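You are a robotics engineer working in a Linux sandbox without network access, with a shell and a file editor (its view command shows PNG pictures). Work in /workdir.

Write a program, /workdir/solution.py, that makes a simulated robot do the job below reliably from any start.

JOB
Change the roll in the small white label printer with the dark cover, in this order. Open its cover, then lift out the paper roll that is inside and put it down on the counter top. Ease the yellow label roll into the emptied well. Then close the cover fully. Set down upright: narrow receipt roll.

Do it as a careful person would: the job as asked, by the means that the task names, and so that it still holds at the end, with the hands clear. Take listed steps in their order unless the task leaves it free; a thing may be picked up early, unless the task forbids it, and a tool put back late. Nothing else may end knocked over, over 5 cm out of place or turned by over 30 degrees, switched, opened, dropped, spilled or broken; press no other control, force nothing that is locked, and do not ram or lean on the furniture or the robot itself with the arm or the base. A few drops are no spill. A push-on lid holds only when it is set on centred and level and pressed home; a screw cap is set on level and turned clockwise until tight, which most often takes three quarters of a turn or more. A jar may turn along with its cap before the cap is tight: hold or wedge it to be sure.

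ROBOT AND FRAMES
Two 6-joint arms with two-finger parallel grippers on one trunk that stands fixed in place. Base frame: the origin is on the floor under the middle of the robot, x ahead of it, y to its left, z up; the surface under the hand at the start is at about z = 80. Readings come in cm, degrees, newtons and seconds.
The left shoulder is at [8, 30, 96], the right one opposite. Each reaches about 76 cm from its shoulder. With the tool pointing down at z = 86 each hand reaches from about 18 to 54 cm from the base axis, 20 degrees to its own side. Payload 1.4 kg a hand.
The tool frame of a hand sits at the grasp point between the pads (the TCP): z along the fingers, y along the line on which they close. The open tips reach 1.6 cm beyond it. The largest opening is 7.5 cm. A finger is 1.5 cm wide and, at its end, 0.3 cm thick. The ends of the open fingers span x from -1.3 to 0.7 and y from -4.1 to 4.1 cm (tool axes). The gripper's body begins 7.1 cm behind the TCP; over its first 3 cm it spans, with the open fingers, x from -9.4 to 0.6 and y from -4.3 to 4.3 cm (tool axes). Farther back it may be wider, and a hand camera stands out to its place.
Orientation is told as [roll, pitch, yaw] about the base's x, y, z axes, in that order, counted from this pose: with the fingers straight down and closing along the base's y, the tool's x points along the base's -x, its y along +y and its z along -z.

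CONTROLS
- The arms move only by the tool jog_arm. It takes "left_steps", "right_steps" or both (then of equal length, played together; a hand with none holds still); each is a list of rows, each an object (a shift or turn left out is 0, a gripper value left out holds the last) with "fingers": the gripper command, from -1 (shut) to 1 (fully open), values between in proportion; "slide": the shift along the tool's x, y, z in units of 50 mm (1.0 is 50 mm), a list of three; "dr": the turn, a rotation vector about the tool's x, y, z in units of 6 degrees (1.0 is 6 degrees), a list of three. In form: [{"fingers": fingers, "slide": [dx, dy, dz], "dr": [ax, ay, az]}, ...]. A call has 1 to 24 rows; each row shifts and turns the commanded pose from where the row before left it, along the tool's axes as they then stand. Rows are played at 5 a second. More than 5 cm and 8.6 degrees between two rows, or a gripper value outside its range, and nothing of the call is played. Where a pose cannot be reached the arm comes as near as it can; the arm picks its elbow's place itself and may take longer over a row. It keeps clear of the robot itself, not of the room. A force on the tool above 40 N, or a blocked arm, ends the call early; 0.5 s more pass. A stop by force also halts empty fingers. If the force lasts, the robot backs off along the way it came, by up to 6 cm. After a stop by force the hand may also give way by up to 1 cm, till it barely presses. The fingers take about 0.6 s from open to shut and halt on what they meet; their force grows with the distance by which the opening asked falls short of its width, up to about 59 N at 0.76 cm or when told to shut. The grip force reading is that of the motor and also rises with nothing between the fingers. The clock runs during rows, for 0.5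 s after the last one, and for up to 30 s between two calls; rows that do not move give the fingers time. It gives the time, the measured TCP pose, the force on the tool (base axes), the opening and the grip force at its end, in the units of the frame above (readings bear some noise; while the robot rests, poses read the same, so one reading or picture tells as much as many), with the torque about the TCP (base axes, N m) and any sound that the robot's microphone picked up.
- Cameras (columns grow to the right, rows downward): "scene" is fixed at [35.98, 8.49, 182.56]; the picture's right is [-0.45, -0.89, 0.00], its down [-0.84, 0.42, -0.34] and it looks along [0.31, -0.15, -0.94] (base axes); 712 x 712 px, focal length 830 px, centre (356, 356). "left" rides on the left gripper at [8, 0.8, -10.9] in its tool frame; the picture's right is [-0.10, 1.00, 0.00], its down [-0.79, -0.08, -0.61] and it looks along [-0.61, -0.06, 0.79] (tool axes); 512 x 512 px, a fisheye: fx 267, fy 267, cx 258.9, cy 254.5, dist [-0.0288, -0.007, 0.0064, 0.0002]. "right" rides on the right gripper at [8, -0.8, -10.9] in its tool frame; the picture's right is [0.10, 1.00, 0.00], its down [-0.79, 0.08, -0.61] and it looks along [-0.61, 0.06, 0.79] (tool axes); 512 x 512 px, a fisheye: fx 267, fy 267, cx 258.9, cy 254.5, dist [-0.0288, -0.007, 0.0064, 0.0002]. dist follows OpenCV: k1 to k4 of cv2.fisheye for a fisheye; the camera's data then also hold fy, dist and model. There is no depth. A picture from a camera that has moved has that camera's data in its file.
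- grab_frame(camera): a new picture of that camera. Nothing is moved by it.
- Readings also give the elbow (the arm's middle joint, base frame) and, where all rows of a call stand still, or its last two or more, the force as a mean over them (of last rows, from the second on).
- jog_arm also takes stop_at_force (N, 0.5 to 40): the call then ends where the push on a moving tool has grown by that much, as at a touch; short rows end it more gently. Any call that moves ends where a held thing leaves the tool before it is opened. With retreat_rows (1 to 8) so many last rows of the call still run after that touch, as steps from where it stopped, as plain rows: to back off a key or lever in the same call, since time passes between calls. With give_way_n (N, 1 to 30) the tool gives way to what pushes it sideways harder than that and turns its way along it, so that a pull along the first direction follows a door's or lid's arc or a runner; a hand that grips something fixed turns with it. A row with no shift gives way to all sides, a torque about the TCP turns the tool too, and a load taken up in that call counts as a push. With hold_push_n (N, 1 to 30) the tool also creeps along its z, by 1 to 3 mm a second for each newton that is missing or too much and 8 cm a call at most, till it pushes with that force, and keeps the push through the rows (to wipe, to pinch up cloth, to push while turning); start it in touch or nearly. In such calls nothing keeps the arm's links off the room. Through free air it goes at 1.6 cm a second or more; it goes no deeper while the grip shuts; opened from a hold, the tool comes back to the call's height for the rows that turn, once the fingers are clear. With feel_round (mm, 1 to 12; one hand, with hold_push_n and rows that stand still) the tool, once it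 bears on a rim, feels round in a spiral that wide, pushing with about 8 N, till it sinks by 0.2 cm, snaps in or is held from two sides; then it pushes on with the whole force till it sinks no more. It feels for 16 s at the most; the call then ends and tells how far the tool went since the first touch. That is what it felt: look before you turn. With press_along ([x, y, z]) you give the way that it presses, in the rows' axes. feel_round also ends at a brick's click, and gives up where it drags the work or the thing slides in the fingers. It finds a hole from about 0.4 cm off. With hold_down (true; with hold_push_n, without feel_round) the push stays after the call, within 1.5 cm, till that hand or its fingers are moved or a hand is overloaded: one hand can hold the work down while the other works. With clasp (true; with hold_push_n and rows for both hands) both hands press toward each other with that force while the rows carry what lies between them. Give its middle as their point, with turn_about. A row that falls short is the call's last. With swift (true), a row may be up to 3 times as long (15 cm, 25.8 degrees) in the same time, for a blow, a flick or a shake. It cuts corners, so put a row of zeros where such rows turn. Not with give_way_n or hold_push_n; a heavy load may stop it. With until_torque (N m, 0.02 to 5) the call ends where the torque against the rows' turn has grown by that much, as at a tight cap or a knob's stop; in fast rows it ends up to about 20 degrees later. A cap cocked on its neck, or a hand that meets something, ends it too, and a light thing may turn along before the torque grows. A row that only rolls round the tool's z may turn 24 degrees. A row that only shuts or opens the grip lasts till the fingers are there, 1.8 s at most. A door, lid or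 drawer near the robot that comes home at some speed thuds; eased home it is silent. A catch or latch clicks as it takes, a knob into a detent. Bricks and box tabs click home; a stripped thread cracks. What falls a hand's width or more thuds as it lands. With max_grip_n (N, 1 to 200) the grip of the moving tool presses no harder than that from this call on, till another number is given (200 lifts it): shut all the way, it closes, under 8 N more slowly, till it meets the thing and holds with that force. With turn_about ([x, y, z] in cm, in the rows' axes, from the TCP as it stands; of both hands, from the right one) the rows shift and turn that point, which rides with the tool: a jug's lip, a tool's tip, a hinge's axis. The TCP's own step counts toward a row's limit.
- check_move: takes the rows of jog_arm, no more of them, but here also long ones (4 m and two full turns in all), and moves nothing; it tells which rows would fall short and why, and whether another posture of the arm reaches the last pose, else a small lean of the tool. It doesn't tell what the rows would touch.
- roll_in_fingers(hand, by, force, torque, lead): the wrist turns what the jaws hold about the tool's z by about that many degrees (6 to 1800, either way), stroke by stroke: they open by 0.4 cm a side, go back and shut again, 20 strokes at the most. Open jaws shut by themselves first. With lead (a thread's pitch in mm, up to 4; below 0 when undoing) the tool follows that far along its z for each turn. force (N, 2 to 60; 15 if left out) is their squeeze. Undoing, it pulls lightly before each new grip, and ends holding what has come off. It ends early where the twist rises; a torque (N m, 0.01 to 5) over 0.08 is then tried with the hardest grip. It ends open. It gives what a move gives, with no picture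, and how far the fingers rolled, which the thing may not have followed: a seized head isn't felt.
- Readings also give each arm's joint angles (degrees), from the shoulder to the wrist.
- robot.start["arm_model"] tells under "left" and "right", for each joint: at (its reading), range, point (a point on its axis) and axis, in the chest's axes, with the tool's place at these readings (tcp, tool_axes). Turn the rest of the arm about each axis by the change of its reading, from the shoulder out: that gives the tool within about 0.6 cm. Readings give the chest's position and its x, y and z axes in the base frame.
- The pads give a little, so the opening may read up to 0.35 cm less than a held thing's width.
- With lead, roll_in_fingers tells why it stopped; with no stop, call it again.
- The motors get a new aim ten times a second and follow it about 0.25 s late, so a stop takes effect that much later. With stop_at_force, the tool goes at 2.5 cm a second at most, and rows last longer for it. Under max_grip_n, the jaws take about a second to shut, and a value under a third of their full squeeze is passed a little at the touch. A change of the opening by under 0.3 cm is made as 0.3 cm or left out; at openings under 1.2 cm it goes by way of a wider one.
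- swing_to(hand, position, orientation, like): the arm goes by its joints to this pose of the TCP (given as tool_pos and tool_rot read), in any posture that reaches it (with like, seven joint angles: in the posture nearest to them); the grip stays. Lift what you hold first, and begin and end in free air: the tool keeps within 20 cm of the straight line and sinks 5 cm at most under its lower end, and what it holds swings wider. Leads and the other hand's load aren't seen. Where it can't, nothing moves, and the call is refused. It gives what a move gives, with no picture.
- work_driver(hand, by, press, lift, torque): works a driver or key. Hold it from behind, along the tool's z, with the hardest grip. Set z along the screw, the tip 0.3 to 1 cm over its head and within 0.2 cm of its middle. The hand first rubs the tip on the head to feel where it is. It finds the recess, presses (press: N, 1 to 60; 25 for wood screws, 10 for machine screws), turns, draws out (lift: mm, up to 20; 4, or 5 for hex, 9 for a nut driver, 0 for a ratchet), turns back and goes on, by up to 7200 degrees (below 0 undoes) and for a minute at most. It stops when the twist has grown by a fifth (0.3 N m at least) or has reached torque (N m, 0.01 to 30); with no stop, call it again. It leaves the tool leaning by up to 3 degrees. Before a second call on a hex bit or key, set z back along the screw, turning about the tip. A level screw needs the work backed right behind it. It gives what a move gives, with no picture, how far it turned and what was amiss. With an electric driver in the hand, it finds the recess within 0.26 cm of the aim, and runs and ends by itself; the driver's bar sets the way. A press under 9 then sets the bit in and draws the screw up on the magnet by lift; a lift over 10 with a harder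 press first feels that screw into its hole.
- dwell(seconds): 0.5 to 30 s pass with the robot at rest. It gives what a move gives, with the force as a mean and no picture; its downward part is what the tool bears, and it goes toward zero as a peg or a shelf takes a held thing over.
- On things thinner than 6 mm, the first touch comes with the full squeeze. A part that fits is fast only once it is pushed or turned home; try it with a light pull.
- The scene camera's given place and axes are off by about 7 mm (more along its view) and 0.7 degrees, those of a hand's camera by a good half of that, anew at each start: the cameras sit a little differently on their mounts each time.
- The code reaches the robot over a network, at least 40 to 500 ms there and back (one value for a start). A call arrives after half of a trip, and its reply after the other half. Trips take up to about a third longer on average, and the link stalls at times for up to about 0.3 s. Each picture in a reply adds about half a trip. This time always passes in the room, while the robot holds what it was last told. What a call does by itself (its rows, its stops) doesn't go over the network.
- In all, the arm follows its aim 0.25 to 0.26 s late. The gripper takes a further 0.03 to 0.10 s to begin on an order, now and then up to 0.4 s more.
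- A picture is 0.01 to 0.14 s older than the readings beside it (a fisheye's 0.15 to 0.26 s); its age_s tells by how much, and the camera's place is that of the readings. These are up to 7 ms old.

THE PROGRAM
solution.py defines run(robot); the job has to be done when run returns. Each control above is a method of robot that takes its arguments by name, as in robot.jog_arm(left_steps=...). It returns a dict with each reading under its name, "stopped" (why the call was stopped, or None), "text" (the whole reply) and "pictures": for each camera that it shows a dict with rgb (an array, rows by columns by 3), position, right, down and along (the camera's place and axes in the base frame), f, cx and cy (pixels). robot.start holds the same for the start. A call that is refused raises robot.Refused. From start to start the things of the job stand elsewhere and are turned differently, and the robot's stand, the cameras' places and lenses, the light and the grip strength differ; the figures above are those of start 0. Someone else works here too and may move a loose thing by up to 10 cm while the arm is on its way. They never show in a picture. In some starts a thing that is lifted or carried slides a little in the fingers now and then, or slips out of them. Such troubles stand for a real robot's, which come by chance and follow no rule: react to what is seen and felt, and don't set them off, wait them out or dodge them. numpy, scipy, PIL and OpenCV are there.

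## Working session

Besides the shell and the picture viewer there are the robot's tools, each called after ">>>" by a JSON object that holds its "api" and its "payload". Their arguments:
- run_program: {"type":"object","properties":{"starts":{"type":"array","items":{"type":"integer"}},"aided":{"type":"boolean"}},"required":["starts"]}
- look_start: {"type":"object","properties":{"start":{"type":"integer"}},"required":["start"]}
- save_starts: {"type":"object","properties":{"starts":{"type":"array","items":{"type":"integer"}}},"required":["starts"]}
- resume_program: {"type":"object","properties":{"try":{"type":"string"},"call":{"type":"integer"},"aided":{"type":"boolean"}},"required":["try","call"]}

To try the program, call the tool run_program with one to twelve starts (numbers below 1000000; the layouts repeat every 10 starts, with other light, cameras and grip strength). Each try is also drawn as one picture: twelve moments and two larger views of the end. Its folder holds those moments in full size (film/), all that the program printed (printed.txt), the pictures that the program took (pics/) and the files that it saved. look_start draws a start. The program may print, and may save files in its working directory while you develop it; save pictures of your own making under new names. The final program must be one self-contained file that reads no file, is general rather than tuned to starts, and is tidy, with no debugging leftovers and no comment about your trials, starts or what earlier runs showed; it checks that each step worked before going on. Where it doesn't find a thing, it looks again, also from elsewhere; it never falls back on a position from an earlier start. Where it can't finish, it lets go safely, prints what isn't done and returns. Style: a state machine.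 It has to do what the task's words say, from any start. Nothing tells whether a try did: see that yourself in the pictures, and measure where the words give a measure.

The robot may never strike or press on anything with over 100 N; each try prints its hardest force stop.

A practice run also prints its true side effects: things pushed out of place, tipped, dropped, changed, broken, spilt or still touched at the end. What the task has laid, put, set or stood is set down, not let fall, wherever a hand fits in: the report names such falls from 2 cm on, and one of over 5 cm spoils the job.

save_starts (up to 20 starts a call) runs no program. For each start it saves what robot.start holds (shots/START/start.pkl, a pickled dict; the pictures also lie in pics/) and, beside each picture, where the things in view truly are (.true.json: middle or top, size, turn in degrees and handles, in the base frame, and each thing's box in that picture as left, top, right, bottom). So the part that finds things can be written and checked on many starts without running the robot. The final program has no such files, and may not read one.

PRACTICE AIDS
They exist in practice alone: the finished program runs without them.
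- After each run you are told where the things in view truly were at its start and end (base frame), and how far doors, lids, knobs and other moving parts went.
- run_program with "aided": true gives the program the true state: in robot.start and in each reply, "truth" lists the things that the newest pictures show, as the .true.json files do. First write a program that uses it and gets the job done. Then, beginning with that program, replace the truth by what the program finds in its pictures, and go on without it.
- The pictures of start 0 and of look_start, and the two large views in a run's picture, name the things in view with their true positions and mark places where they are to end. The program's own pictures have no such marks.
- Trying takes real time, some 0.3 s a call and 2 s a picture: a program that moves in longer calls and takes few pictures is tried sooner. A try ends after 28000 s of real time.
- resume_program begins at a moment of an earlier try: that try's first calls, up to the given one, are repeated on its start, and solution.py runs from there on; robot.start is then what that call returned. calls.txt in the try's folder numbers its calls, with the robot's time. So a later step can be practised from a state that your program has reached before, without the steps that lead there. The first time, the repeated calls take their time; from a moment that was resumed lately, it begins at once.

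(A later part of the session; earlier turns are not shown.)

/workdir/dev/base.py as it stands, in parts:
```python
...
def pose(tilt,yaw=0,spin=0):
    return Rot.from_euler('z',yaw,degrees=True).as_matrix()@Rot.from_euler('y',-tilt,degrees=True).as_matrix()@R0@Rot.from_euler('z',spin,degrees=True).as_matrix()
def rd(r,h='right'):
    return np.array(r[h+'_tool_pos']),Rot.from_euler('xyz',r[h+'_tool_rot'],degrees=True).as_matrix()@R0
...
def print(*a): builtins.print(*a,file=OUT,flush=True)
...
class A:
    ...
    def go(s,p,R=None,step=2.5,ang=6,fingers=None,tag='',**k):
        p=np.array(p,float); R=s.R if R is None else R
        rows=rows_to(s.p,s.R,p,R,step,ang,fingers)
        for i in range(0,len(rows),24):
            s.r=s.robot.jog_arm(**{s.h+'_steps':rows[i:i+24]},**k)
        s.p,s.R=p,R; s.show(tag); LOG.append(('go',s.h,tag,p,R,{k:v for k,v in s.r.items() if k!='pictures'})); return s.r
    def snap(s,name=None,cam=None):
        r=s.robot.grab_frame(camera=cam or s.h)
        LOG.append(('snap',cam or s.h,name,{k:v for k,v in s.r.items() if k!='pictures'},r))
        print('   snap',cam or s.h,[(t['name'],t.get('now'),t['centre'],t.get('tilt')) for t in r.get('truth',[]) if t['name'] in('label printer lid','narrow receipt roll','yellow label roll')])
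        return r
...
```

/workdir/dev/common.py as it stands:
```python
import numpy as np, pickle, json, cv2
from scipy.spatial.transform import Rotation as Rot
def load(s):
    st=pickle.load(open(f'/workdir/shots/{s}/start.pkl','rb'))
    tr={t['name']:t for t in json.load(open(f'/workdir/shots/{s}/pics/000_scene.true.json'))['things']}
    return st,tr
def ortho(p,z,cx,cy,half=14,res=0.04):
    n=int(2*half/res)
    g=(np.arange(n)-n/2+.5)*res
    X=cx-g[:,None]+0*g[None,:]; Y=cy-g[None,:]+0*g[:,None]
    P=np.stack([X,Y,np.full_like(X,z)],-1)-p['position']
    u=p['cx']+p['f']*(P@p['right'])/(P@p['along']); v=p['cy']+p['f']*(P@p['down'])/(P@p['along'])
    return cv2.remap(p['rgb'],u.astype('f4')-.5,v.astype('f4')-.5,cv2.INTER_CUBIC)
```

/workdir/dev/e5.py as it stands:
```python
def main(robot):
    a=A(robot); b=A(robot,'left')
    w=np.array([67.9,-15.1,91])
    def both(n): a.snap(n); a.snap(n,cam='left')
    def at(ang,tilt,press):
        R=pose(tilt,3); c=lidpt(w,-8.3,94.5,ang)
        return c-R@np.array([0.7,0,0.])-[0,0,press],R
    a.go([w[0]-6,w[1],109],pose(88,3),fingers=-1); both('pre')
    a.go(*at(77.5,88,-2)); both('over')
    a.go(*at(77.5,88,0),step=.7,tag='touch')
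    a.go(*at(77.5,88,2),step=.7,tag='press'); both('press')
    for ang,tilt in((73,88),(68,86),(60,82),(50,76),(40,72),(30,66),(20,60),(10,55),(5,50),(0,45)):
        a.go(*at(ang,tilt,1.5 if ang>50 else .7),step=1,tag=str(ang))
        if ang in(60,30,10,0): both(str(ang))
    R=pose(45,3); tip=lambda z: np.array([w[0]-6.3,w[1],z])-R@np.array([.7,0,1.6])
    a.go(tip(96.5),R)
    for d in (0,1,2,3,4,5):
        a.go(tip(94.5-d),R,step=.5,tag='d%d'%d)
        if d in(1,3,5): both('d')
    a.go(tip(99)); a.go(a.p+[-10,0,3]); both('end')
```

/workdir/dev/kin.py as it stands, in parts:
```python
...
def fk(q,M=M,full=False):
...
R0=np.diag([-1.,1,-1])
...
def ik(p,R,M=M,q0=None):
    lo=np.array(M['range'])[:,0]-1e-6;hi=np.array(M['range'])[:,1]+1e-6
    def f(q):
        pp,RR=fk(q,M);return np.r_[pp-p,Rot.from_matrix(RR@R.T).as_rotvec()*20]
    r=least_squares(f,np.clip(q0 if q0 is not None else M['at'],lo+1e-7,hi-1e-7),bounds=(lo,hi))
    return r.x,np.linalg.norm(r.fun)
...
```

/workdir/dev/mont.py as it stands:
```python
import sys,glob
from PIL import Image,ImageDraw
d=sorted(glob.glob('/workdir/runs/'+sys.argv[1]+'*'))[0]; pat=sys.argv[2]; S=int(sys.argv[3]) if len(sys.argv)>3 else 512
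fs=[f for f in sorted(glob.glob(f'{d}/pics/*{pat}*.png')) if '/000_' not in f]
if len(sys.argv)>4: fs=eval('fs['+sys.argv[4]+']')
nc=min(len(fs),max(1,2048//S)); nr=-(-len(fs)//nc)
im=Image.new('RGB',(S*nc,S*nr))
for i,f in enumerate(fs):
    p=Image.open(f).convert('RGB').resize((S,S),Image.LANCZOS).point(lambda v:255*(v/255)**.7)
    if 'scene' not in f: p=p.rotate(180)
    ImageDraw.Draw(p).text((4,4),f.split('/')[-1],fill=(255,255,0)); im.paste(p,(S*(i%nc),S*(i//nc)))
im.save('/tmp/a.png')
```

View /tmp/a.png

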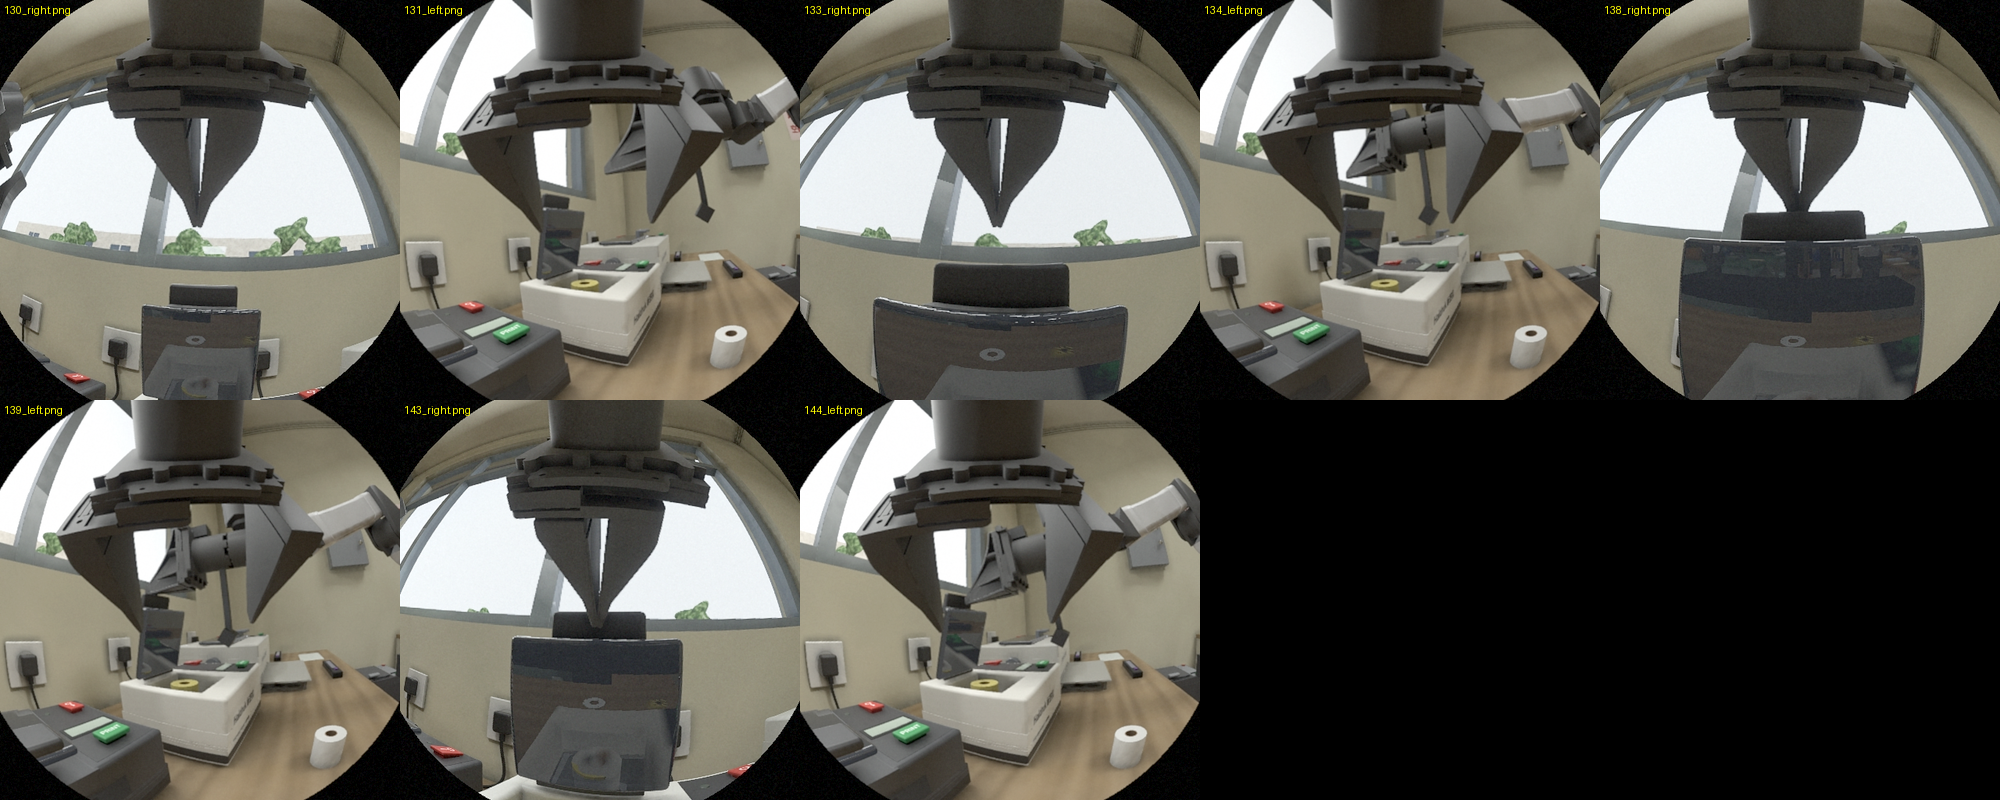

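```bash
cd /workdir; python - <<'E'
s=open('dev/e5.py').read()
s=s.replace("a.go(*at(77.5,88,2),step=.7,tag='press')","a.go(*at(77.5,88,2),step=.7,tag='press');a.go(*at(77.5,88,3.5),step=.7,tag='press');a.go(*at(77.5,88,5),step=.7,tag='press')")
s=s.replace("1.5 if ang>50 else .7),step=1,tag=str(ang))","np.interp(ang,[20,50,68],[1,2.5,5])),step=1,tag=str(ang))\n        if ang<=50 and [t['now'] for t in a.r['truth'] if t['name']=='label printer lid'][0]>ang+20: return")
s=s.replace("both('pre')","").replace("both('over')","").replace("; \n","\n")
open('dev/e5.py','w').write(s)
E
cat dev/base.py dev/e5.py > solution.py
```

```text
(no output)
```

>>> {"api": "resume_program", "payload": {"try": "007_start0", "call": 104, "aided": true}}

```text
start 0: the program ran to its end; ended at 188 s after 43 calls; force stops 0; side effects: none; picture: runs/009_start0/film.png
truly, at the start (base frame, cm): label printer lid middle [65.6, -15.6, 92.2], turned to -0.0 degrees (shut 0.0, open 79.0); narrow receipt roll middle [67.0, -15.6, 88.2], turned 90.0 degrees; sales counter top top [59.5, 25.0, 80.0], turned -90.0 degrees; yellow label roll middle [38.4, -23.1, 82.2], turned -30.0 degrees; label printer well top [67.0, -15.6, 86.0], turned -90.0 degrees; bundle of void invoices middle [38.5, 37.0, 80.3], turned -90.0 degrees; label printer print key middle [60.8, -26.4, 91.7], slid to -0.0 (shut 0.0, open 0.4); label printer middle [67.0, -20.0, 85.5], turned -90.0 degrees; fresh ribbon cassette middle [35.5, -59.0, 81.4], turned -90.0 degrees; label printer power switch middle [72.5, -27.9, 91.5], turned to -7.0 degrees (shut -7.0, open 7.0); banknote counter start key middle [64.3, 52.6, 95.7], slid to -0.0 (shut 0.0, open 0.4); wad of banknotes middle [37.5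, 63.0, 80.5], turned -90.0 degrees; uv note checker power switch middle [74.7, 28.0, 94.5], turned to -7.0 degrees (shut -7.0, open 7.0); uv note checker middle [71.8, 35.0, 87.0], turned -90.0 degrees; receipt printer lid middle [71.1, 11.9, 90.2], turned to -0.0 degrees (shut 0.0, open 79.0); dot matrix invoice printer lid middle [70.8, -52.8, 95.0], turned to -0.0 degrees (shut 0.0, open 79.0)
truly, at the end (base frame, cm): label printer lid middle [66.5, -15.0, 92.5], turned to 2.4 degrees (shut 0.0, open 79.0); narrow receipt roll middle [46.1, -10.3, 82.2], turned 93.0 degrees; sales counter top top [59.5, 25.0, 80.0], turned -90.0 degrees; yellow label roll middle [68.3, -15.1, 88.2], turned -35.0 degrees; receipt printer print key middle [67.3, 2.1, 89.7], slid to -0.0 (shut 0.0, open 0.4); label printer print key middle [61.1, -25.6, 91.8], slid to -0.0 (shut 0.0, open 0.4); receipt printer lid middle [71.1, 11.9, 90.2], turned to -0.0 degrees (shut 0.0, open 79.0); receipt printer power switch middle [77.0, 0.6, 89.5], turned to -7.0 degrees (shut -7.0, open 7.0); receipt printer middle [72.5, 8.0, 84.5], turned -90.0 degrees; label printer middle [67.6, -19.5, 85.5], turned -93.0 degrees; label printer power switch middle [72.7, -27.7, 91.5], turned to -7.0 degrees (shut -7.0, open 7.0); uv note checker power switch middle [74.7, 28.0, 94.5], turned to -7.0 degrees (shut -7.0, open 7.0); receipt printer plug middle [92.6, 1.0, 93.0], turned -90.0 degrees; receipt printer cord middle [88.0, 1.4, 82.8]; uv note checker middle [71.8, 35.0, 87.0], turned -90.0 degrees; label printer cord middle [84.8, -26.4, 83.6]
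truly, parts that move: label printer lid turns from 0 (shut) to 79 (open) degrees: -0 at the start, -0 to 78.5 on the way, 2.4 at the end; label printer print key slides from 0 (shut) to 4 (open) mm: -0 at the start, -0 to -0 on the way, -0 at the end; label printer power switch turns from -7 (shut) to 7 (open) degrees: -7 at the start, -7 to -7 on the way, -7 at the end; banknote counter start key slides from 0 (shut) to 4 (open) mm: -0 at the start, -0 to -0 on the way, -0 at the end; uv note checker power switch turns from -7 (shut) to 7 (open) degrees: -7 at the start, -7 to -7 on the way, -7 at the end; receipt printer lid turns from 0 (shut) to 79 (open) degrees: -0 at the start, -0 to -0 on the way, -0 at the end; dot matrix invoice printer lid turns from 0 (shut) to 79 (open) degrees: -0 at the start, -0 to -0 on the way, -0 at the end; receipt printer print key slides from 0 (shut) to 4 (open) mm: -0 at the start, -0 to -0 on the way, -0 at the end
```

```bash
cd /workdir; python dev/mont.py 009_start0 '' 400 ; grep -v snap runs/009_start0/out.txt | cut -c1-200
```

```text
 t 139.4 cmd [ 61.9 -15.1 109. ] d [0.09 0.03 0.11] drot [ 0.22  0.2  -0.2 ] F [7.8, 2.1, 1.0] w 0.03 0.0 stop None lid [77.5] []
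 t 141.4 cmd [ 73.25 -15.1  108.58] d [-0.32 -0.1   1.3 ] drot [ 0.7  -1.32 -0.01] F [-4.3, -0.6, -0.8] w 0.03 0.0 stop None lid [77.5] []
touch t 143.0 cmd [ 73.25 -15.1  106.58] d [-0.1  -0.02  1.84] drot [ 0.68 -1.31 -0.01] F [3.5, 1.7, 3.1] w 0.03 0.2 stop None lid [77.5] []
press t 144.5 cmd [ 73.25 -15.1  104.58] d [-0.11 -0.03  2.33] drot [ 0.9  -2.07 -0.01] F [2.2, 1.5, 2.1] w 0.03 0.1 stop None lid [77.5] []
press t 146.1 cmd [ 73.25 -15.1  103.08] d [-0.13 -0.02  3.71] drot [ 1.42 -4.01 -0.02] F [-2.9, -0.9, 3.1] w 0.03 0.4 stop None lid [77.5] []
press t 147.6 cmd [ 73.25 -15.1  101.58] d [ 0.07 -0.03  5.16] drot [ 1.95 -6.1  -0.13] F [-0.6, 0.4, 4.4] w 0.03 0.0 stop None lid [78.5] []
73 t 150.2 cmd [ 72.14 -15.1  101.51] d [0.53 0.06 5.3 ] drot [ 2.49 -8.04  0.36] F [7.4, 2.2, 3.7] w 0.03 0.0 stop None lid [76.1] []
68 t 151.6 cmd [ 70.94 -15.1  101.34] d [0.58 0.22 5.38] drot [ 2.55 -8.42  0.53] F [2.9, 1.1, 2.5] w 0.03 0.0 stop None lid [71.2] []
60 t 152.9 cmd [ 69.07 -15.09 101.94] d [0.78 0.29 4.45] drot [ 2.04 -7.29  0.89] F [4.7, 1.6, 2.2] w 0.03 0.0 stop None lid [63.5] []
50 t 155.8 cmd [ 66.88 -15.09 102.33] d [0.74 0.51 3.17] drot [ 1.93 -5.45  0.7 ] F [5.7, 1.3, 1.5] w 0.03 0.1 stop None lid [52.6] []
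40 t 157.3 cmd [ 64.87 -15.09 101.45] d [0.69 0.56 2.69] drot [ 1.43 -4.67  0.82] F [4.8, 2.2, 2.3] w 0.03 0.0 stop None lid [41.8] []
30 t 158.8 cmd [ 63.15 -15.09 100.21] d [0.51 0.45 1.85] drot [ 1.22 -3.16  0.88] F [2.4, 0.6, 0.2] w 0.03 0.0 stop None lid [29.3] []
20 t 161.7 cmd [ 61.75 -15.08  98.69] d [0.39 0.11 1.51] drot [ 0.78 -2.47  0.13] F [-5.3, -2.6, -0.8] w 0.03 0.0 stop None lid [18.5] []
10 t 163.3 cmd [ 60.7  -15.08  96.44] d [ 0.43 -0.02  1.7 ] drot [ 0.34 -2.39 -0.07] F [-1.8, -0.7, 0.6] w 0.03 0.1 stop None lid [7.2] []
5 t 165.9 cmd [ 60.35 -15.08  95.24] d [0.41 0.07 2.  ] drot [ 0.52 -3.18 -0.13] F [-3.4, -1.8, 1.0] w 0.03 0.0 stop None lid [2.6] []
0 t 167.3 cmd [ 60.09 -15.07  93.99] d [1.1  0.23 3.13] drot [ 1.05 -5.36 -0.01] F [1.1, 0.7, 3.3] w 0.03 0.1 stop None lid [2.4] []
 t 170.1 cmd [ 60.96 -15.13  98.13] d [ 0.07 -0.02  0.78] drot [ 0.12 -0.9  -0.13] F [-6.3, -1.5, -3.1] w 0.03 0.1 stop None lid [2.4] []
d0 t 171.9 cmd [ 60.96 -15.13  96.13] d [0.21 0.11 1.12] drot [ 0.2  -1.09 -0.06] F [6.8, 2.4, 3.1] w 0.03 0.0 stop None lid [2.4] []
d1 t 173.2 cmd [ 60.96 -15.13  95.13] d [1.03 0.33 2.06] drot [ 0.98 -3.46 -0.03] F [6.4, 1.9, 3.9] w 0.03 0.0 stop None lid [2.4] []
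d2 t 175.8 cmd [ 60.96 -15.13  94.13] d [1.49 0.44 2.96] drot [ 1.41 -5.05 -0.17] F [4.7, 2.1, 3.8] w 0.03 0.1 stop None lid [2.3] []
d3 t 177.2 cmd [ 60.96 -15.13  93.13] d [2.03 0.53 3.8 ] drot [ 2.02 -6.94 -0.17] F [8.5, 2.2, 3.9] w 0.03 0.1 stop None lid [2.3] []
d4 t 179.8 cmd [ 60.96 -15.13  92.13] d [2.02 0.5  4.72] drot [ 2.21 -7.53 -0.24] F [5.7, 2.7, 6.6] w 0.03 0.1 stop None lid [2.2] []
d5 t 181.1 cmd [ 60.96 -15.13  91.13] d [2.03 0.58 5.6 ] drot [ 2.4  -8.03 -0.1 ] F [0.6, -0.5, 8.5] w 0.03 0.1 stop None lid [2.1] []
 t 184.2 cmd [ 60.96 -15.13 100.63] d [-0.01 -0.06  0.95] drot [ 0.19 -1.09 -0.16] F [-8.1, -3.0, -3.7] w 0.03 0.2 stop None lid [2.4] []
 t 186.1 cmd [ 50.96 -15.13 103.63] d [ 0.26 -0.17  0.22] drot [0.13 0.31 0.24] F [7.8, 1.9, 3.5] w 0.03 0.1 stop None lid [2.4] []
```

```bash
cd /workdir/dev; cat > stiff.py <<'E'
from kin import *
import glob,sys
np.set_printoptions(precision=2,suppress=True,linewidth=200)
def jac(q):
    p,R=fk(q);J=[]
    for i in range(7):
        d=np.zeros(7);d[i]=1e-3;p2,R2=fk(q+d)
        J.append(np.r_[(p2-p)/100,Rot.from_matrix(R2@R.T).as_rotvec()]/np.radians(1e-3))
    return np.array(J).T
if __name__=='__main__':
    D=[];T=[]
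    for f in sorted(glob.glob('../runs/0*/log.pkl')):
        L=pickle.load(open(f,'rb'))
        for e in L:
            if e[0]!='go' or e[1]!='right': continue
            _,h,tag,p,R,r=e
            q=np.array(r['right_joint angles']); pm=np.array(r['right_tool_pos']); Rm=Rot.from_euler('xyz',r['right_tool_rot'],degrees=True).as_matrix()@R0
            q1,_=ik(pm,Rm,q0=q); qc,e=ik(p,R,q0=q)
            tau=jac(q).T@np.r_[r['right_wrist_force'],r['right_moment']]
            D.append(q1-qc);T.append(tau)
            if '009' in f: print(tag,q.round(0),'dq',np.delete(q1-qc,2),'tau',np.delete(tau,2),round(e,2),np.abs(q1-q).max().round(1))
    D=np.radians(D);T=np.array(T)
    for j in(0,1,3,4,5,6):
        k=np.polyfit(D[:,j],T[:,j],1);print(j,k,np.corrcoef(D[:,j],T[:,j])[0,1].round(2),np.degrees(np.percentile(D[:,j],[5,50,95])))
E
python stiff.py; python - <<'E'
import pickle
L=pickle.load(open('/workdir/runs/009_start0/log.pkl','rb'))
print([e for e in L if e[0]=='go'][-4][5]['text'])
E
```

```text
 [ 20.  18.   0. 101. -27. 107.   1.] dq [ 0.04  0.15 -0.64  0.7   0.24  0.29] tau [-0.04  0.64 -1.3  -0.52 -0.23  0.07] 0.0 0.1
 [ 15.  42.   0.  64. -16. 102.   1.] dq [-0.04 -1.4   0.72 -0.71 -0.04  0.33] tau [ 0.1  -0.15  0.55  0.3   0.19  0.05] 0.0 0.1
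touch [ 15.  43.   0.  66. -18. 102.   1.] dq [-0.02 -0.99 -1.22  0.83 -0.02  0.32] tau [ 0.58 -1.47 -1.65 -0.78 -0.21  0.04] 0.0 0.1
press [ 15.  43.   0.  70. -23. 102.   1.] dq [-0.02 -1.44 -0.83  0.1  -0.02  0.32] tau [ 0.66 -1.01 -1.12 -0.49 -0.21  0.08] 0.0 0.1
press [ 15.  43.   0.  72. -27. 102.   1.] dq [-0.   -2.24 -0.7  -1.23  0.02  0.3 ] tau [-0.18 -2.23 -1.09 -0.47  0.13 -0.  ] 0.0 0.1
press [ 15.  44.   0.  72. -31. 102.   1.] dq [-0.03 -2.55 -1.46 -2.34  0.1   0.26] tau [ 0.4  -2.88 -1.98 -0.93 -0.12  0.01] 0.0 0.1
73 [ 16.  43.   0.  77. -36. 102.   1.] dq [-0.23 -1.34 -2.   -5.03 -0.58  0.26] tau [ 0.27 -1.54 -2.37 -0.95 -0.21  0.06] 0.0 0.1
68 [ 16.  40.   0.  80. -35. 102.   1.] dq [-0.12 -1.43 -1.76 -5.59 -0.65  0.13] tau [ 0.26 -1.36 -1.56 -0.74 -0.14  0.02] 0.0 0.1
60 [ 16.  36.   0.  82. -28. 102.   2.] dq [-0.2  -0.97 -1.64 -5.02 -1.07 -0.2 ] tau [ 0.29 -0.9  -1.62 -0.77 -0.18  0.03] 0.0 0.0
50 [ 17.  32.   0.  83. -16. 103.   4.] dq [ 0.06 -0.68 -1.13 -3.93 -0.67  0.11] tau [-0.02 -0.39 -1.49 -0.83 -0.17  0.  ] 0.0 0.0
40 [ 18.  29.   0.  86. -12. 103.   4.] dq [ 0.15 -0.73 -0.86 -3.35 -0.62 -0.25] tau [ 0.66 -0.99 -1.91 -1.07 -0.35  0.07] 0.0 0.1
30 [ 18.  28.   0.  86.  -3. 103.   6.] dq [ 0.03 -0.76 -0.4  -2.26 -0.85 -0.17] tau [-0.02 -0.06 -0.61 -0.45 -0.03  0.  ] 0.0 0.1
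20 [ 18.  28.   0.  85.   5. 103.   8.] dq [-0.05 -0.94 -0.13 -1.54 -0.14 -0.11] tau [-0.6   0.09  1.36  0.92  0.24 -0.12] 0.0 0.1
10 [ 18.  29.   0.  84.  10. 103.   8.] dq [-0.06 -1.09 -0.55 -0.81  0.25 -0.35] tau [-0.16 -0.47  0.06  0.12  0.13 -0.01] 0.0 0.1
5 [ 18.  31.   0.  81.  16. 102.  10.] dq [ 0.09 -1.81  0.29 -1.71  0.48 -0.24] tau [-0.48 -0.71  0.29  0.41  0.26 -0.09] 0.0 0.0
0 [ 18.  34.   0.  75.  22. 101.  10.] dq [ 0.06 -2.26 -0.32 -2.92  0.48 -0.42] tau [ 0.15 -1.75 -1.55 -0.69  0.05  0.04] 0.0 0.0
 [ 17.  37.   0.  62.  36. 100.  10.] dq [ 0.03 -0.61 -0.29  0.01  0.22  0.  ] tau [ 0.09  1.43  2.3   1.64  0.   -0.03] 0.0 0.2
d0 [ 17.  37.   0.  66.  32. 100.  10.] dq [ 0.11 -0.43 -1.23  0.57  0.21  0.02] tau [ 0.33 -1.57 -2.59 -1.82 -0.12  0.05] 0.0 0.1
d1 [ 17.  37.   0.  68.  27. 100.  10.] dq [ 0.05 -0.55 -1.76 -1.28  0.12 -0.02] tau [ 0.11 -2.06 -2.85 -1.83 -0.06  0.06] 0.0 0.1
d2 [ 17.  37.   0.  69.  24. 100.  10.] dq [ 0.05 -0.9  -2.26 -2.08  0.27  0.04] tau [ 0.48 -2.06 -2.53 -1.52 -0.14  0.08] 0.0 0.1
d3 [ 17.  37.   0.  71.  21. 100.  10.] dq [-0.04 -1.35 -2.2  -3.67  0.19 -0.  ] tau [-0.03 -2.09 -3.32 -2.18 -0.06  0.08] 0.0 0.1
d4 [ 17.  36.   0.  72.  19. 100.  10.] dq [-0.06 -2.23 -2.48 -3.14  0.22  0.03] tau [ 0.64 -3.65 -3.94 -2.14 -0.14  0.11] 0.0 0.1
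d5 [ 17.  36.   0.  73.  18. 100.  10.] dq [-0.01 -2.98 -2.94 -2.46  0.13 -0.01] tau [-0.36 -4.9  -3.66 -1.52  0.16  0.04] 0.0 0.0
 [ 17.  38.   0.  55.  42. 100.  10.] dq [ 0.01 -0.92 -0.05 -0.12  0.22  0.02] tau [-0.49  1.46  2.66  2.14  0.21 -0.1 ] 0.0 0.1
 [ 21.  16.   0.  82.  39. 102.  13.] dq [-0.5   0.63 -1.45  0.97 -0.68 -0.39] tau [-0.2  -0.9  -2.67 -2.01  0.03 -0.01] 0.0 0.1
0 [17.45  0.09] 0.18 [-0.24  0.05  0.34]
1 [47.32  0.1 ] 0.53 [-2.23 -0.65  0.82]
3 [90.69  0.35] 0.76 [-2.02 -0.42  0.87]
4 [ 9.69 -0.02] 0.23 [-3.69  0.01  1.17]
5 [ 4.6  -0.04] 0.23 [-0.65  0.21  0.78]
6 [2.04 0.02] 0.17 [-0.62 -0.21  0.29]
clock: 179.8
left_tool_pos: [58.22, 1.46, 101.19]
left_tool_rot: [0.4, -60.2, -65.1]
left_wrist_force: [-0.8, 0.8, -0.6]
left_moment: [-0.04, 0.0, 0.02]
left_gripper_width: 7.49
left_gripper_force: 0.1
left_joint angles: [20.4, 40.5, 0.0, 59.2, 28.9, 52.8, -26.0]
left_elbow: [23.89, 23.29, 116.08]
right_tool_pos: [62.98, -14.63, 96.85]
right_tool_rot: [3.0, -52.6, 0.5]
right_wrist_force: [5.7, 2.7, 6.6]
right_moment: [-0.03, 0.05, -0.02]
right_gripper_width: 0.03
right_gripper_force: 0.1
right_joint angles: [17.2, 36.5, 0.0, 72.3, 19.2, 100.2, 10.2]
right_elbow: [22.9, -24.81, 117.2]
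right joints allow a turn about the tool's z of: [110.0, -130.0]
chest position: [-0.02, -0.0, 96.02]
chest axes: [[1.0, 0.0, 0.0002], [0.0, 1.0, 0.0], [-0.0002, 0.0, 1.0]]
```

View /tmp/a.png

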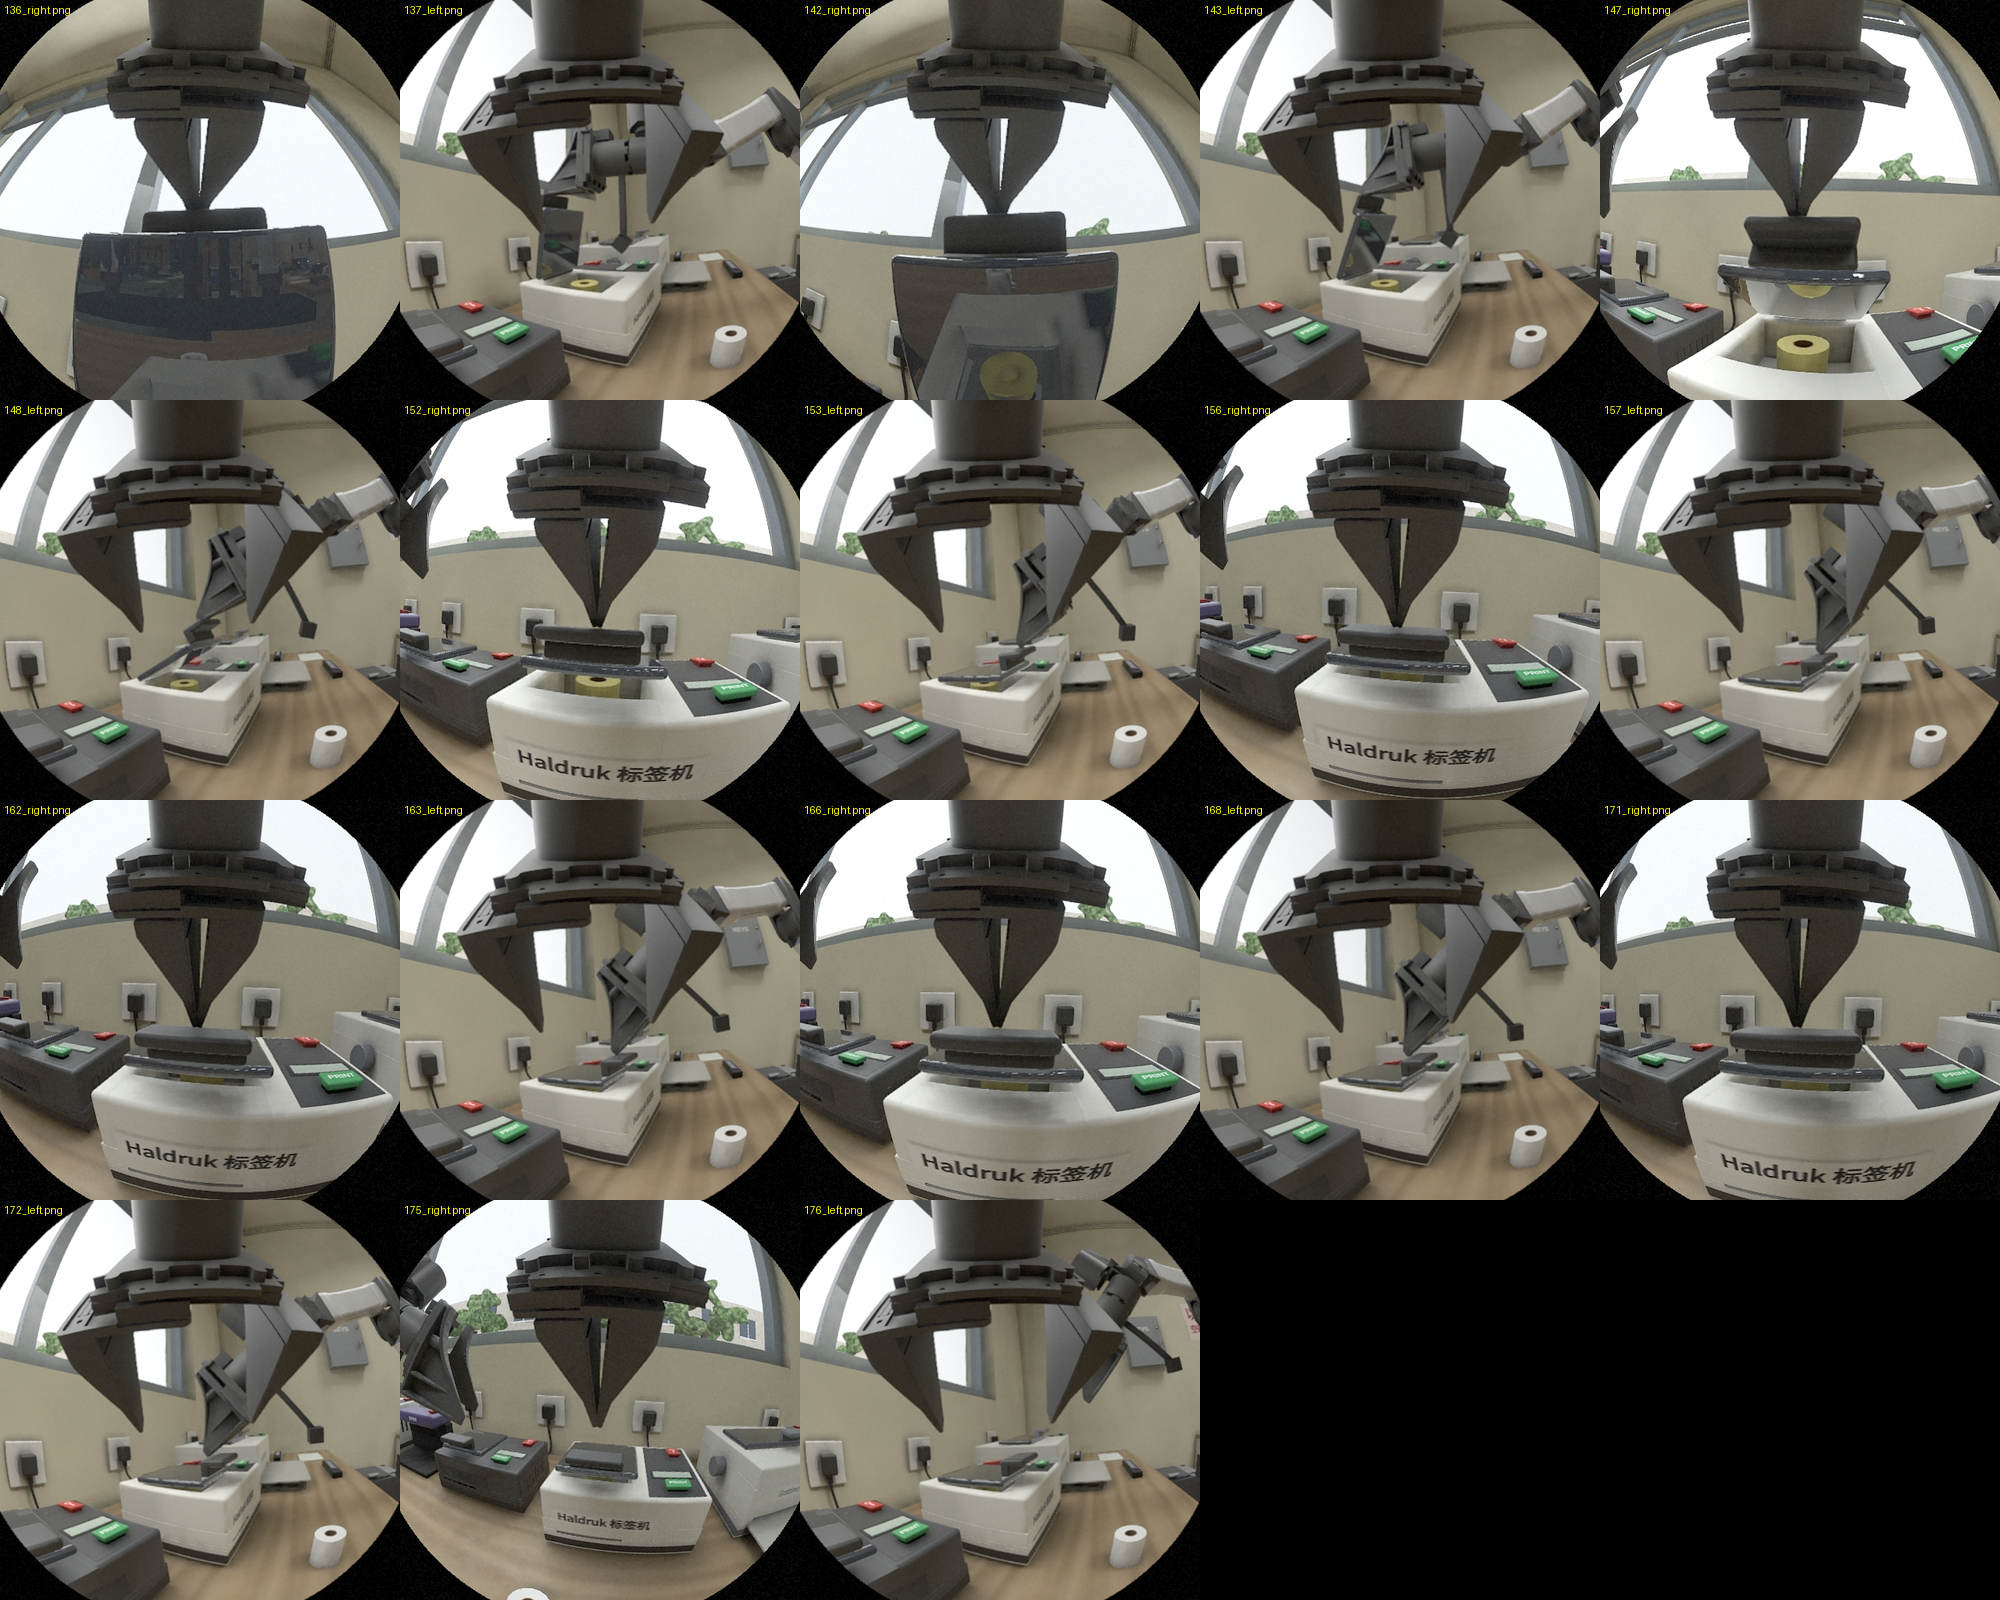

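```bash
cd /workdir; tail -4 runs/009_start0/calls.txt; cat >> dev/base.py <<'E'
from scipy.optimize import least_squares
class Kin:
    def __init__(s,M): s.M=M; s.lo,s.hi=np.array(M['range'],float).T
    def fk(s,q,full=False):
        M=s.M;R=np.eye(3);t=np.zeros(3);pts=[];axs=[]
        for a,a0,p,ax in zip(q,M['at'],np.array(M['point']),np.array(M['axis'])):
            pts.append(R@p+t+[0,0,96]);axs.append(R@ax)
            Ri=Rot.from_rotvec(ax*np.radians(a-a0)).as_matrix()
            t=t+R@(p-Ri@p);R=R@Ri
        o=R@np.array(M['tcp'])+t+[0,0,96],R@np.array(M['tool_axes']).T
        return (*o,np.array(pts),np.array(axs)) if full else o
    def ik(s,p,R,q0):
        def f(q):
            pp,RR=s.fk(q);return np.r_[pp-p,Rot.from_matrix(RR@R.T).as_rotvec()*20]
        r=least_squares(f,np.clip(q0,s.lo,s.hi),bounds=(s.lo-1e-6,s.hi+1e-6))
        return r.x,np.linalg.norm(r.fun)
    def lean(s,q,at,F):
        p,R,pts,axs=s.fk(q,True)
        tau=(np.cross(p+R@at-pts,F)*axs).sum(1)/100
        return s.fk(q+np.degrees(tau/np.array([80,80,1,80,10,10,10.])))
KIN=Kin({"at": [-0.29, 26.78, 0.0, 93.23, 59.73, 90.4, -0.29], "range": [[-148.0, 173.0], [-88.0, 118.0], [0.0, 0.0], [2.0, 175.0], [-88.0, 88.0], [2.0, 178.0], [-118.0, 118.0]], "point": [[6.0, -30.0, -4.09], [8.0, -30.01, 0.0], [8.0, -30.01, 0.0], [19.89, -30.07, 23.57], [44.11, -30.19, 16.51], [48.09, -30.21, 9.13], [44.16, -30.22, 5.58]], "axis": [[0.0, 0.0, 1.0], [0.005, 1.0, 0.0], [0.0, 0.0, 0.0], [0.005, 1.0, 0.0], [0.005, 1.0, 0.0], [-1.0, 0.005, -0.0045], [0.0045, -0.0069, -1.0]], "tcp": [39.82, -30.31, -7.54], "tool_axes": [[-1.0, 0.0, -0.0045], [0.0, 1.0, -0.0069], [0.0045, -0.0069, -1.0]]})
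E
cat > dev/e6.py <<'E'
def main(robot):
    a=A(robot); b=A(robot,'left'); print(list(robot.start))
    w=np.array([67.9,-15.1,91])
    def both(n): a.snap(n); a.snap(n,cam='left')
    R=pose(42,10); T=np.array([.7,0,1.55]); tip=lambda z: np.array([w[0]-6.8,w[1],z])-R@T
    a.go(tip(98),R,fingers=-1,max_grip_n=200); a.go(tip(94.8),R,step=1)
    q,e=KIN.ik(tip(94.8),R,a.r['right_joint angles']); print(q,e)
    for F in (3,6,9,12,15,18,21,24,27,30):
        a.go(*KIN.lean(q,T,np.array([0,0,-F])),step=1,ang=2,tag='F%d'%F)
        p,Rm=rd(a.r); print('   tip',p+Rm@T, a.r['right_joint angles'],[k for k in a.r if not k.startswith(('left','right'))])
        if [t['now'] for t in a.r['truth'] if t['name']=='label printer lid'][0]<1: break
    both('d')
    a.go(tip(94.8),R); a.go(tip(99),R); both('up'); a.go(a.p+[-10,0,3]); both('end')
E
cat dev/base.py dev/e6.py > solution.py; cd dev; python - <<'E'
from kin import *
np.set_printoptions(precision=1,suppress=True)
for w in [(62,-20.55),(62,-15.55),(67,-15.55),(72,-10.55)]:
  yaw=np.degrees(np.arctan2(w[1]+30,w[0]-6))
  for name,dx,z in(('tab',-7,96),('well',0,89.5),('above',-1,97),('pre',-3,100),('top',5.3,107)):
    out=[]
    for yw in (0,yaw):
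      for tilt in range(10,110,2):
        q,e=ik(np.array([w[0]+dx,w[1],z]),pose(tilt,yw),q0=[10,40,0,60,20,90,0])
        if e<.02 and q[3]>30: out.append((round(yw),tilt,q.round().tolist())); break
    print(w,name,out)
E
```

```text
144 184.2 s jog_arm
145 186.1 s jog_arm
146 186.6 s grab_frame
147 187.2 s grab_frame
Still running in the background as job /tmp/bash_jobs.1000/891e18f1d59f (pid 2005).
```

```bash
kill -- -$(cat /tmp/bash_jobs.1000/891e18f1d59f/pid); cat /tmp/bash_jobs.1000/891e18f1d59f/stdout
```

```text
144 184.2 s jog_arm
145 186.1 s jog_arm
146 186.6 s grab_frame
147 187.2 s grab_frame
```

>>> {"api": "resume_program", "payload": {"try": "009_start0", "call": 145, "aided": true}}

```text
start 0: the program ran to its end; ended at 208 s after 16 calls; force stops 0; side effects: none; picture: runs/010_start0/film.png
truly, at the start (base frame, cm): label printer lid middle [65.6, -15.6, 92.2], turned to -0.0 degrees (shut 0.0, open 79.0); narrow receipt roll middle [67.0, -15.6, 88.2], turned 90.0 degrees; sales counter top top [59.5, 25.0, 80.0], turned -90.0 degrees; yellow label roll middle [38.4, -23.1, 82.2], turned -30.0 degrees; label printer well top [67.0, -15.6, 86.0], turned -90.0 degrees; bundle of void invoices middle [38.5, 37.0, 80.3], turned -90.0 degrees; label printer print key middle [60.8, -26.4, 91.7], slid to -0.0 (shut 0.0, open 0.4); label printer middle [67.0, -20.0, 85.5], turned -90.0 degrees; fresh ribbon cassette middle [35.5, -59.0, 81.4], turned -90.0 degrees; label printer power switch middle [72.5, -27.9, 91.5], turned to -7.0 degrees (shut -7.0, open 7.0); banknote counter start key middle [64.3, 52.6, 95.7], slid to -0.0 (shut 0.0, open 0.4); wad of banknotes middle [37.5, 63.0, 80.5], turned -90.0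 degrees; uv note checker power switch middle [74.7, 28.0, 94.5], turned to -7.0 degrees (shut -7.0, open 7.0); uv note checker middle [71.8, 35.0, 87.0], turned -90.0 degrees; receipt printer lid middle [71.1, 11.9, 90.2], turned to -0.0 degrees (shut 0.0, open 79.0); dot matrix invoice printer lid middle [70.8, -52.8, 95.0], turned to -0.0 degrees (shut 0.0, open 79.0)
truly, at the end (base frame, cm): label printer lid middle [66.5, -15.0, 92.2], turned to -0.0 degrees (shut 0.0, open 79.0); narrow receipt roll middle [46.1, -10.3, 82.2], turned 93.0 degrees; sales counter top top [59.5, 25.0, 80.0], turned -90.0 degrees; yellow label roll middle [68.3, -15.1, 88.2], turned -35.0 degrees; receipt printer print key middle [67.3, 2.1, 89.7], slid to -0.0 (shut 0.0, open 0.4); label printer print key middle [61.1, -25.6, 91.8], slid to -0.0 (shut 0.0, open 0.4); receipt printer lid middle [71.1, 11.9, 90.2], turned to -0.0 degrees (shut 0.0, open 79.0); receipt printer power switch middle [77.0, 0.6, 89.5], turned to -7.0 degrees (shut -7.0, open 7.0); receipt printer middle [72.5, 8.0, 84.5], turned -90.0 degrees; label printer middle [67.6, -19.5, 85.5], turned -93.0 degrees; label printer power switch middle [72.7, -27.7, 91.5], turned to -7.0 degrees (shut -7.0, open 7.0); uv note checker power switch middle [74.7, 28.0, 94.5], turned to -7.0 degrees (shut -7.0, open 7.0); receipt printer plug middle [92.6, 1.0, 93.0], turned -90.0 degrees; receipt printer cord middle [88.0, 1.4, 82.8]; uv note checker middle [71.8, 35.0, 87.0], turned -90.0 degrees; label printer cord middle [84.8, -26.4, 83.6]
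truly, parts that move: label printer lid turns from 0 (shut) to 79 (open) degrees: -0 at the start, -0 to 78.5 on the way, -0 at the end; label printer print key slides from 0 (shut) to 4 (open) mm: -0 at the start, -0 to -0 on the way, -0 at the end; label printer power switch turns from -7 (shut) to 7 (open) degrees: -7 at the start, -7 to -7 on the way, -7 at the end; banknote counter start key slides from 0 (shut) to 4 (open) mm: -0 at the start, -0 to -0 on the way, -0 at the end; uv note checker power switch turns from -7 (shut) to 7 (open) degrees: -7 at the start, -7 to -7 on the way, -7 at the end; receipt printer lid turns from 0 (shut) to 79 (open) degrees: -0 at the start, -0 to -0 on the way, -0 at the end; dot matrix invoice printer lid turns from 0 (shut) to 79 (open) degrees: -0 at the start, -0 to -0 on the way, -0 at the end; receipt printer print key slides from 0 (shut) to 4 (open) mm: -0 at the start, -0 to -0 on the way, -0 at the end
```

```bash
cd /workdir; grep -v snap runs/010_start0/out.txt | cut -c1-240
```

```text
['stopped', 'text', 'clock', 'left_tool_pos', 'left_tool_rot', 'left_wrist_force', 'left_moment', 'left_gripper_width', 'left_gripper_force', 'left_joint angles', 'left_elbow', 'right_tool_pos', 'right_tool_rot', 'right_wrist_force', 'right
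 t 188.1 cmd [ 60.59 -15.19  99.62] d [-0.21  0.41  1.15] drot [ 0.36 -1.66 -0.53] F [2.0, 0.8, 1.1] w 0.03 0.0 stop None lid [2.4] []
 t 189.8 cmd [ 60.59 -15.19  96.42] d [-0.17  0.26  0.85] drot [ 0.19 -1.08 -0.5 ] F [4.1, 1.6, 3.4] w 0.03 0.0 stop None lid [2.3] []
[16.01 38.94  0.   63.24 35.98 94.03  4.48] 6.534118305099042e-05
F3 t 192.6 cmd [ 59.46 -15.48  94.29] d [0.92 0.57 2.86] drot [ 1.16 -4.95 -0.23] F [-6.8, -1.3, -0.1] w 0.03 0.2 stop None lid [2.3] []
   tip [ 60.91 -14.82  95.54] [16.5, 37.9, 0.0, 63.7, 35.8, 94.6, 4.9] ['stopped', 'text', 'clock', 'chest position', 'chest axes', 'truth', 'pictures']
F6 t 194.1 cmd [ 58.24 -15.8   92.28] d [2.12 0.91 4.72] drot [ 2.32 -9.09 -0.33] F [4.1, 2.6, 7.3] w 0.03 0.0 stop None lid [2.0] []
   tip [ 60.89 -14.8   95.39] [16.5, 37.7, 0.0, 64.4, 35.2, 94.5, 4.9] ['stopped', 'text', 'clock', 'chest position', 'chest axes', 'truth', 'pictures']
F9 t 195.7 cmd [ 56.93 -16.14  90.38] d [3.35 1.24 6.43] drot [  3.45 -13.03  -0.33] F [-4.3, -0.5, 7.0] w 0.03 0.0 stop None lid [1.8] []
   tip [ 60.81 -14.81  95.2 ] [16.5, 37.8, 0.0, 64.6, 35.3, 94.4, 4.9] ['stopped', 'text', 'clock', 'chest position', 'chest axes', 'truth', 'pictures']
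F12 t 197.2 cmd [ 55.54 -16.5   88.61] d [4.64 1.59 8.  ] drot [  4.49 -16.48  -0.34] F [-2.2, 0.1, 10.3] w 0.03 0.0 stop None lid [1.7] []
   tip [ 60.69 -14.82  94.99] [16.5, 38.1, 0.0, 64.1, 36.0, 94.3, 4.9] ['stopped', 'text', 'clock', 'chest position', 'chest axes', 'truth', 'pictures']
F15 t 198.8 cmd [ 54.08 -16.89  86.96] d [5.97 2.01 9.21] drot [  5.48 -20.04  -0.3 ] F [2.4, 0.2, 14.4] w 0.03 0.0 stop None lid [-0.0] ['heard: click']
   tip [ 60.54 -14.79  94.54] [16.5, 38.4, 0.0, 64.3, 36.2, 94.1, 5.0] ['stopped', 'text', 'clock', 'chest position', 'chest axes', 'heard', 'truth', 'pictures']
 t 202.2 cmd [ 60.59 -15.19  96.42] d [-0.26  0.28  0.37] drot [ 0.3  -0.86 -0.07] F [-4.0, 0.4, -1.8] w 0.03 0.0 stop None lid [-0.0] []
 t 203.5 cmd [ 60.59 -15.19 100.62] d [-0.27  0.28  0.71] drot [ 0.46 -1.34 -0.1 ] F [-11.8, -3.2, -5.5] w 0.03 0.0 stop None lid [-0.0] []
 t 206.7 cmd [ 50.59 -15.19 103.62] d [-0.17  0.16 -0.14] drot [ 0.09 -0.09  0.07] F [7.5, 1.2, 2.9] w 0.03 0.0 stop None lid [-0.0] []
```

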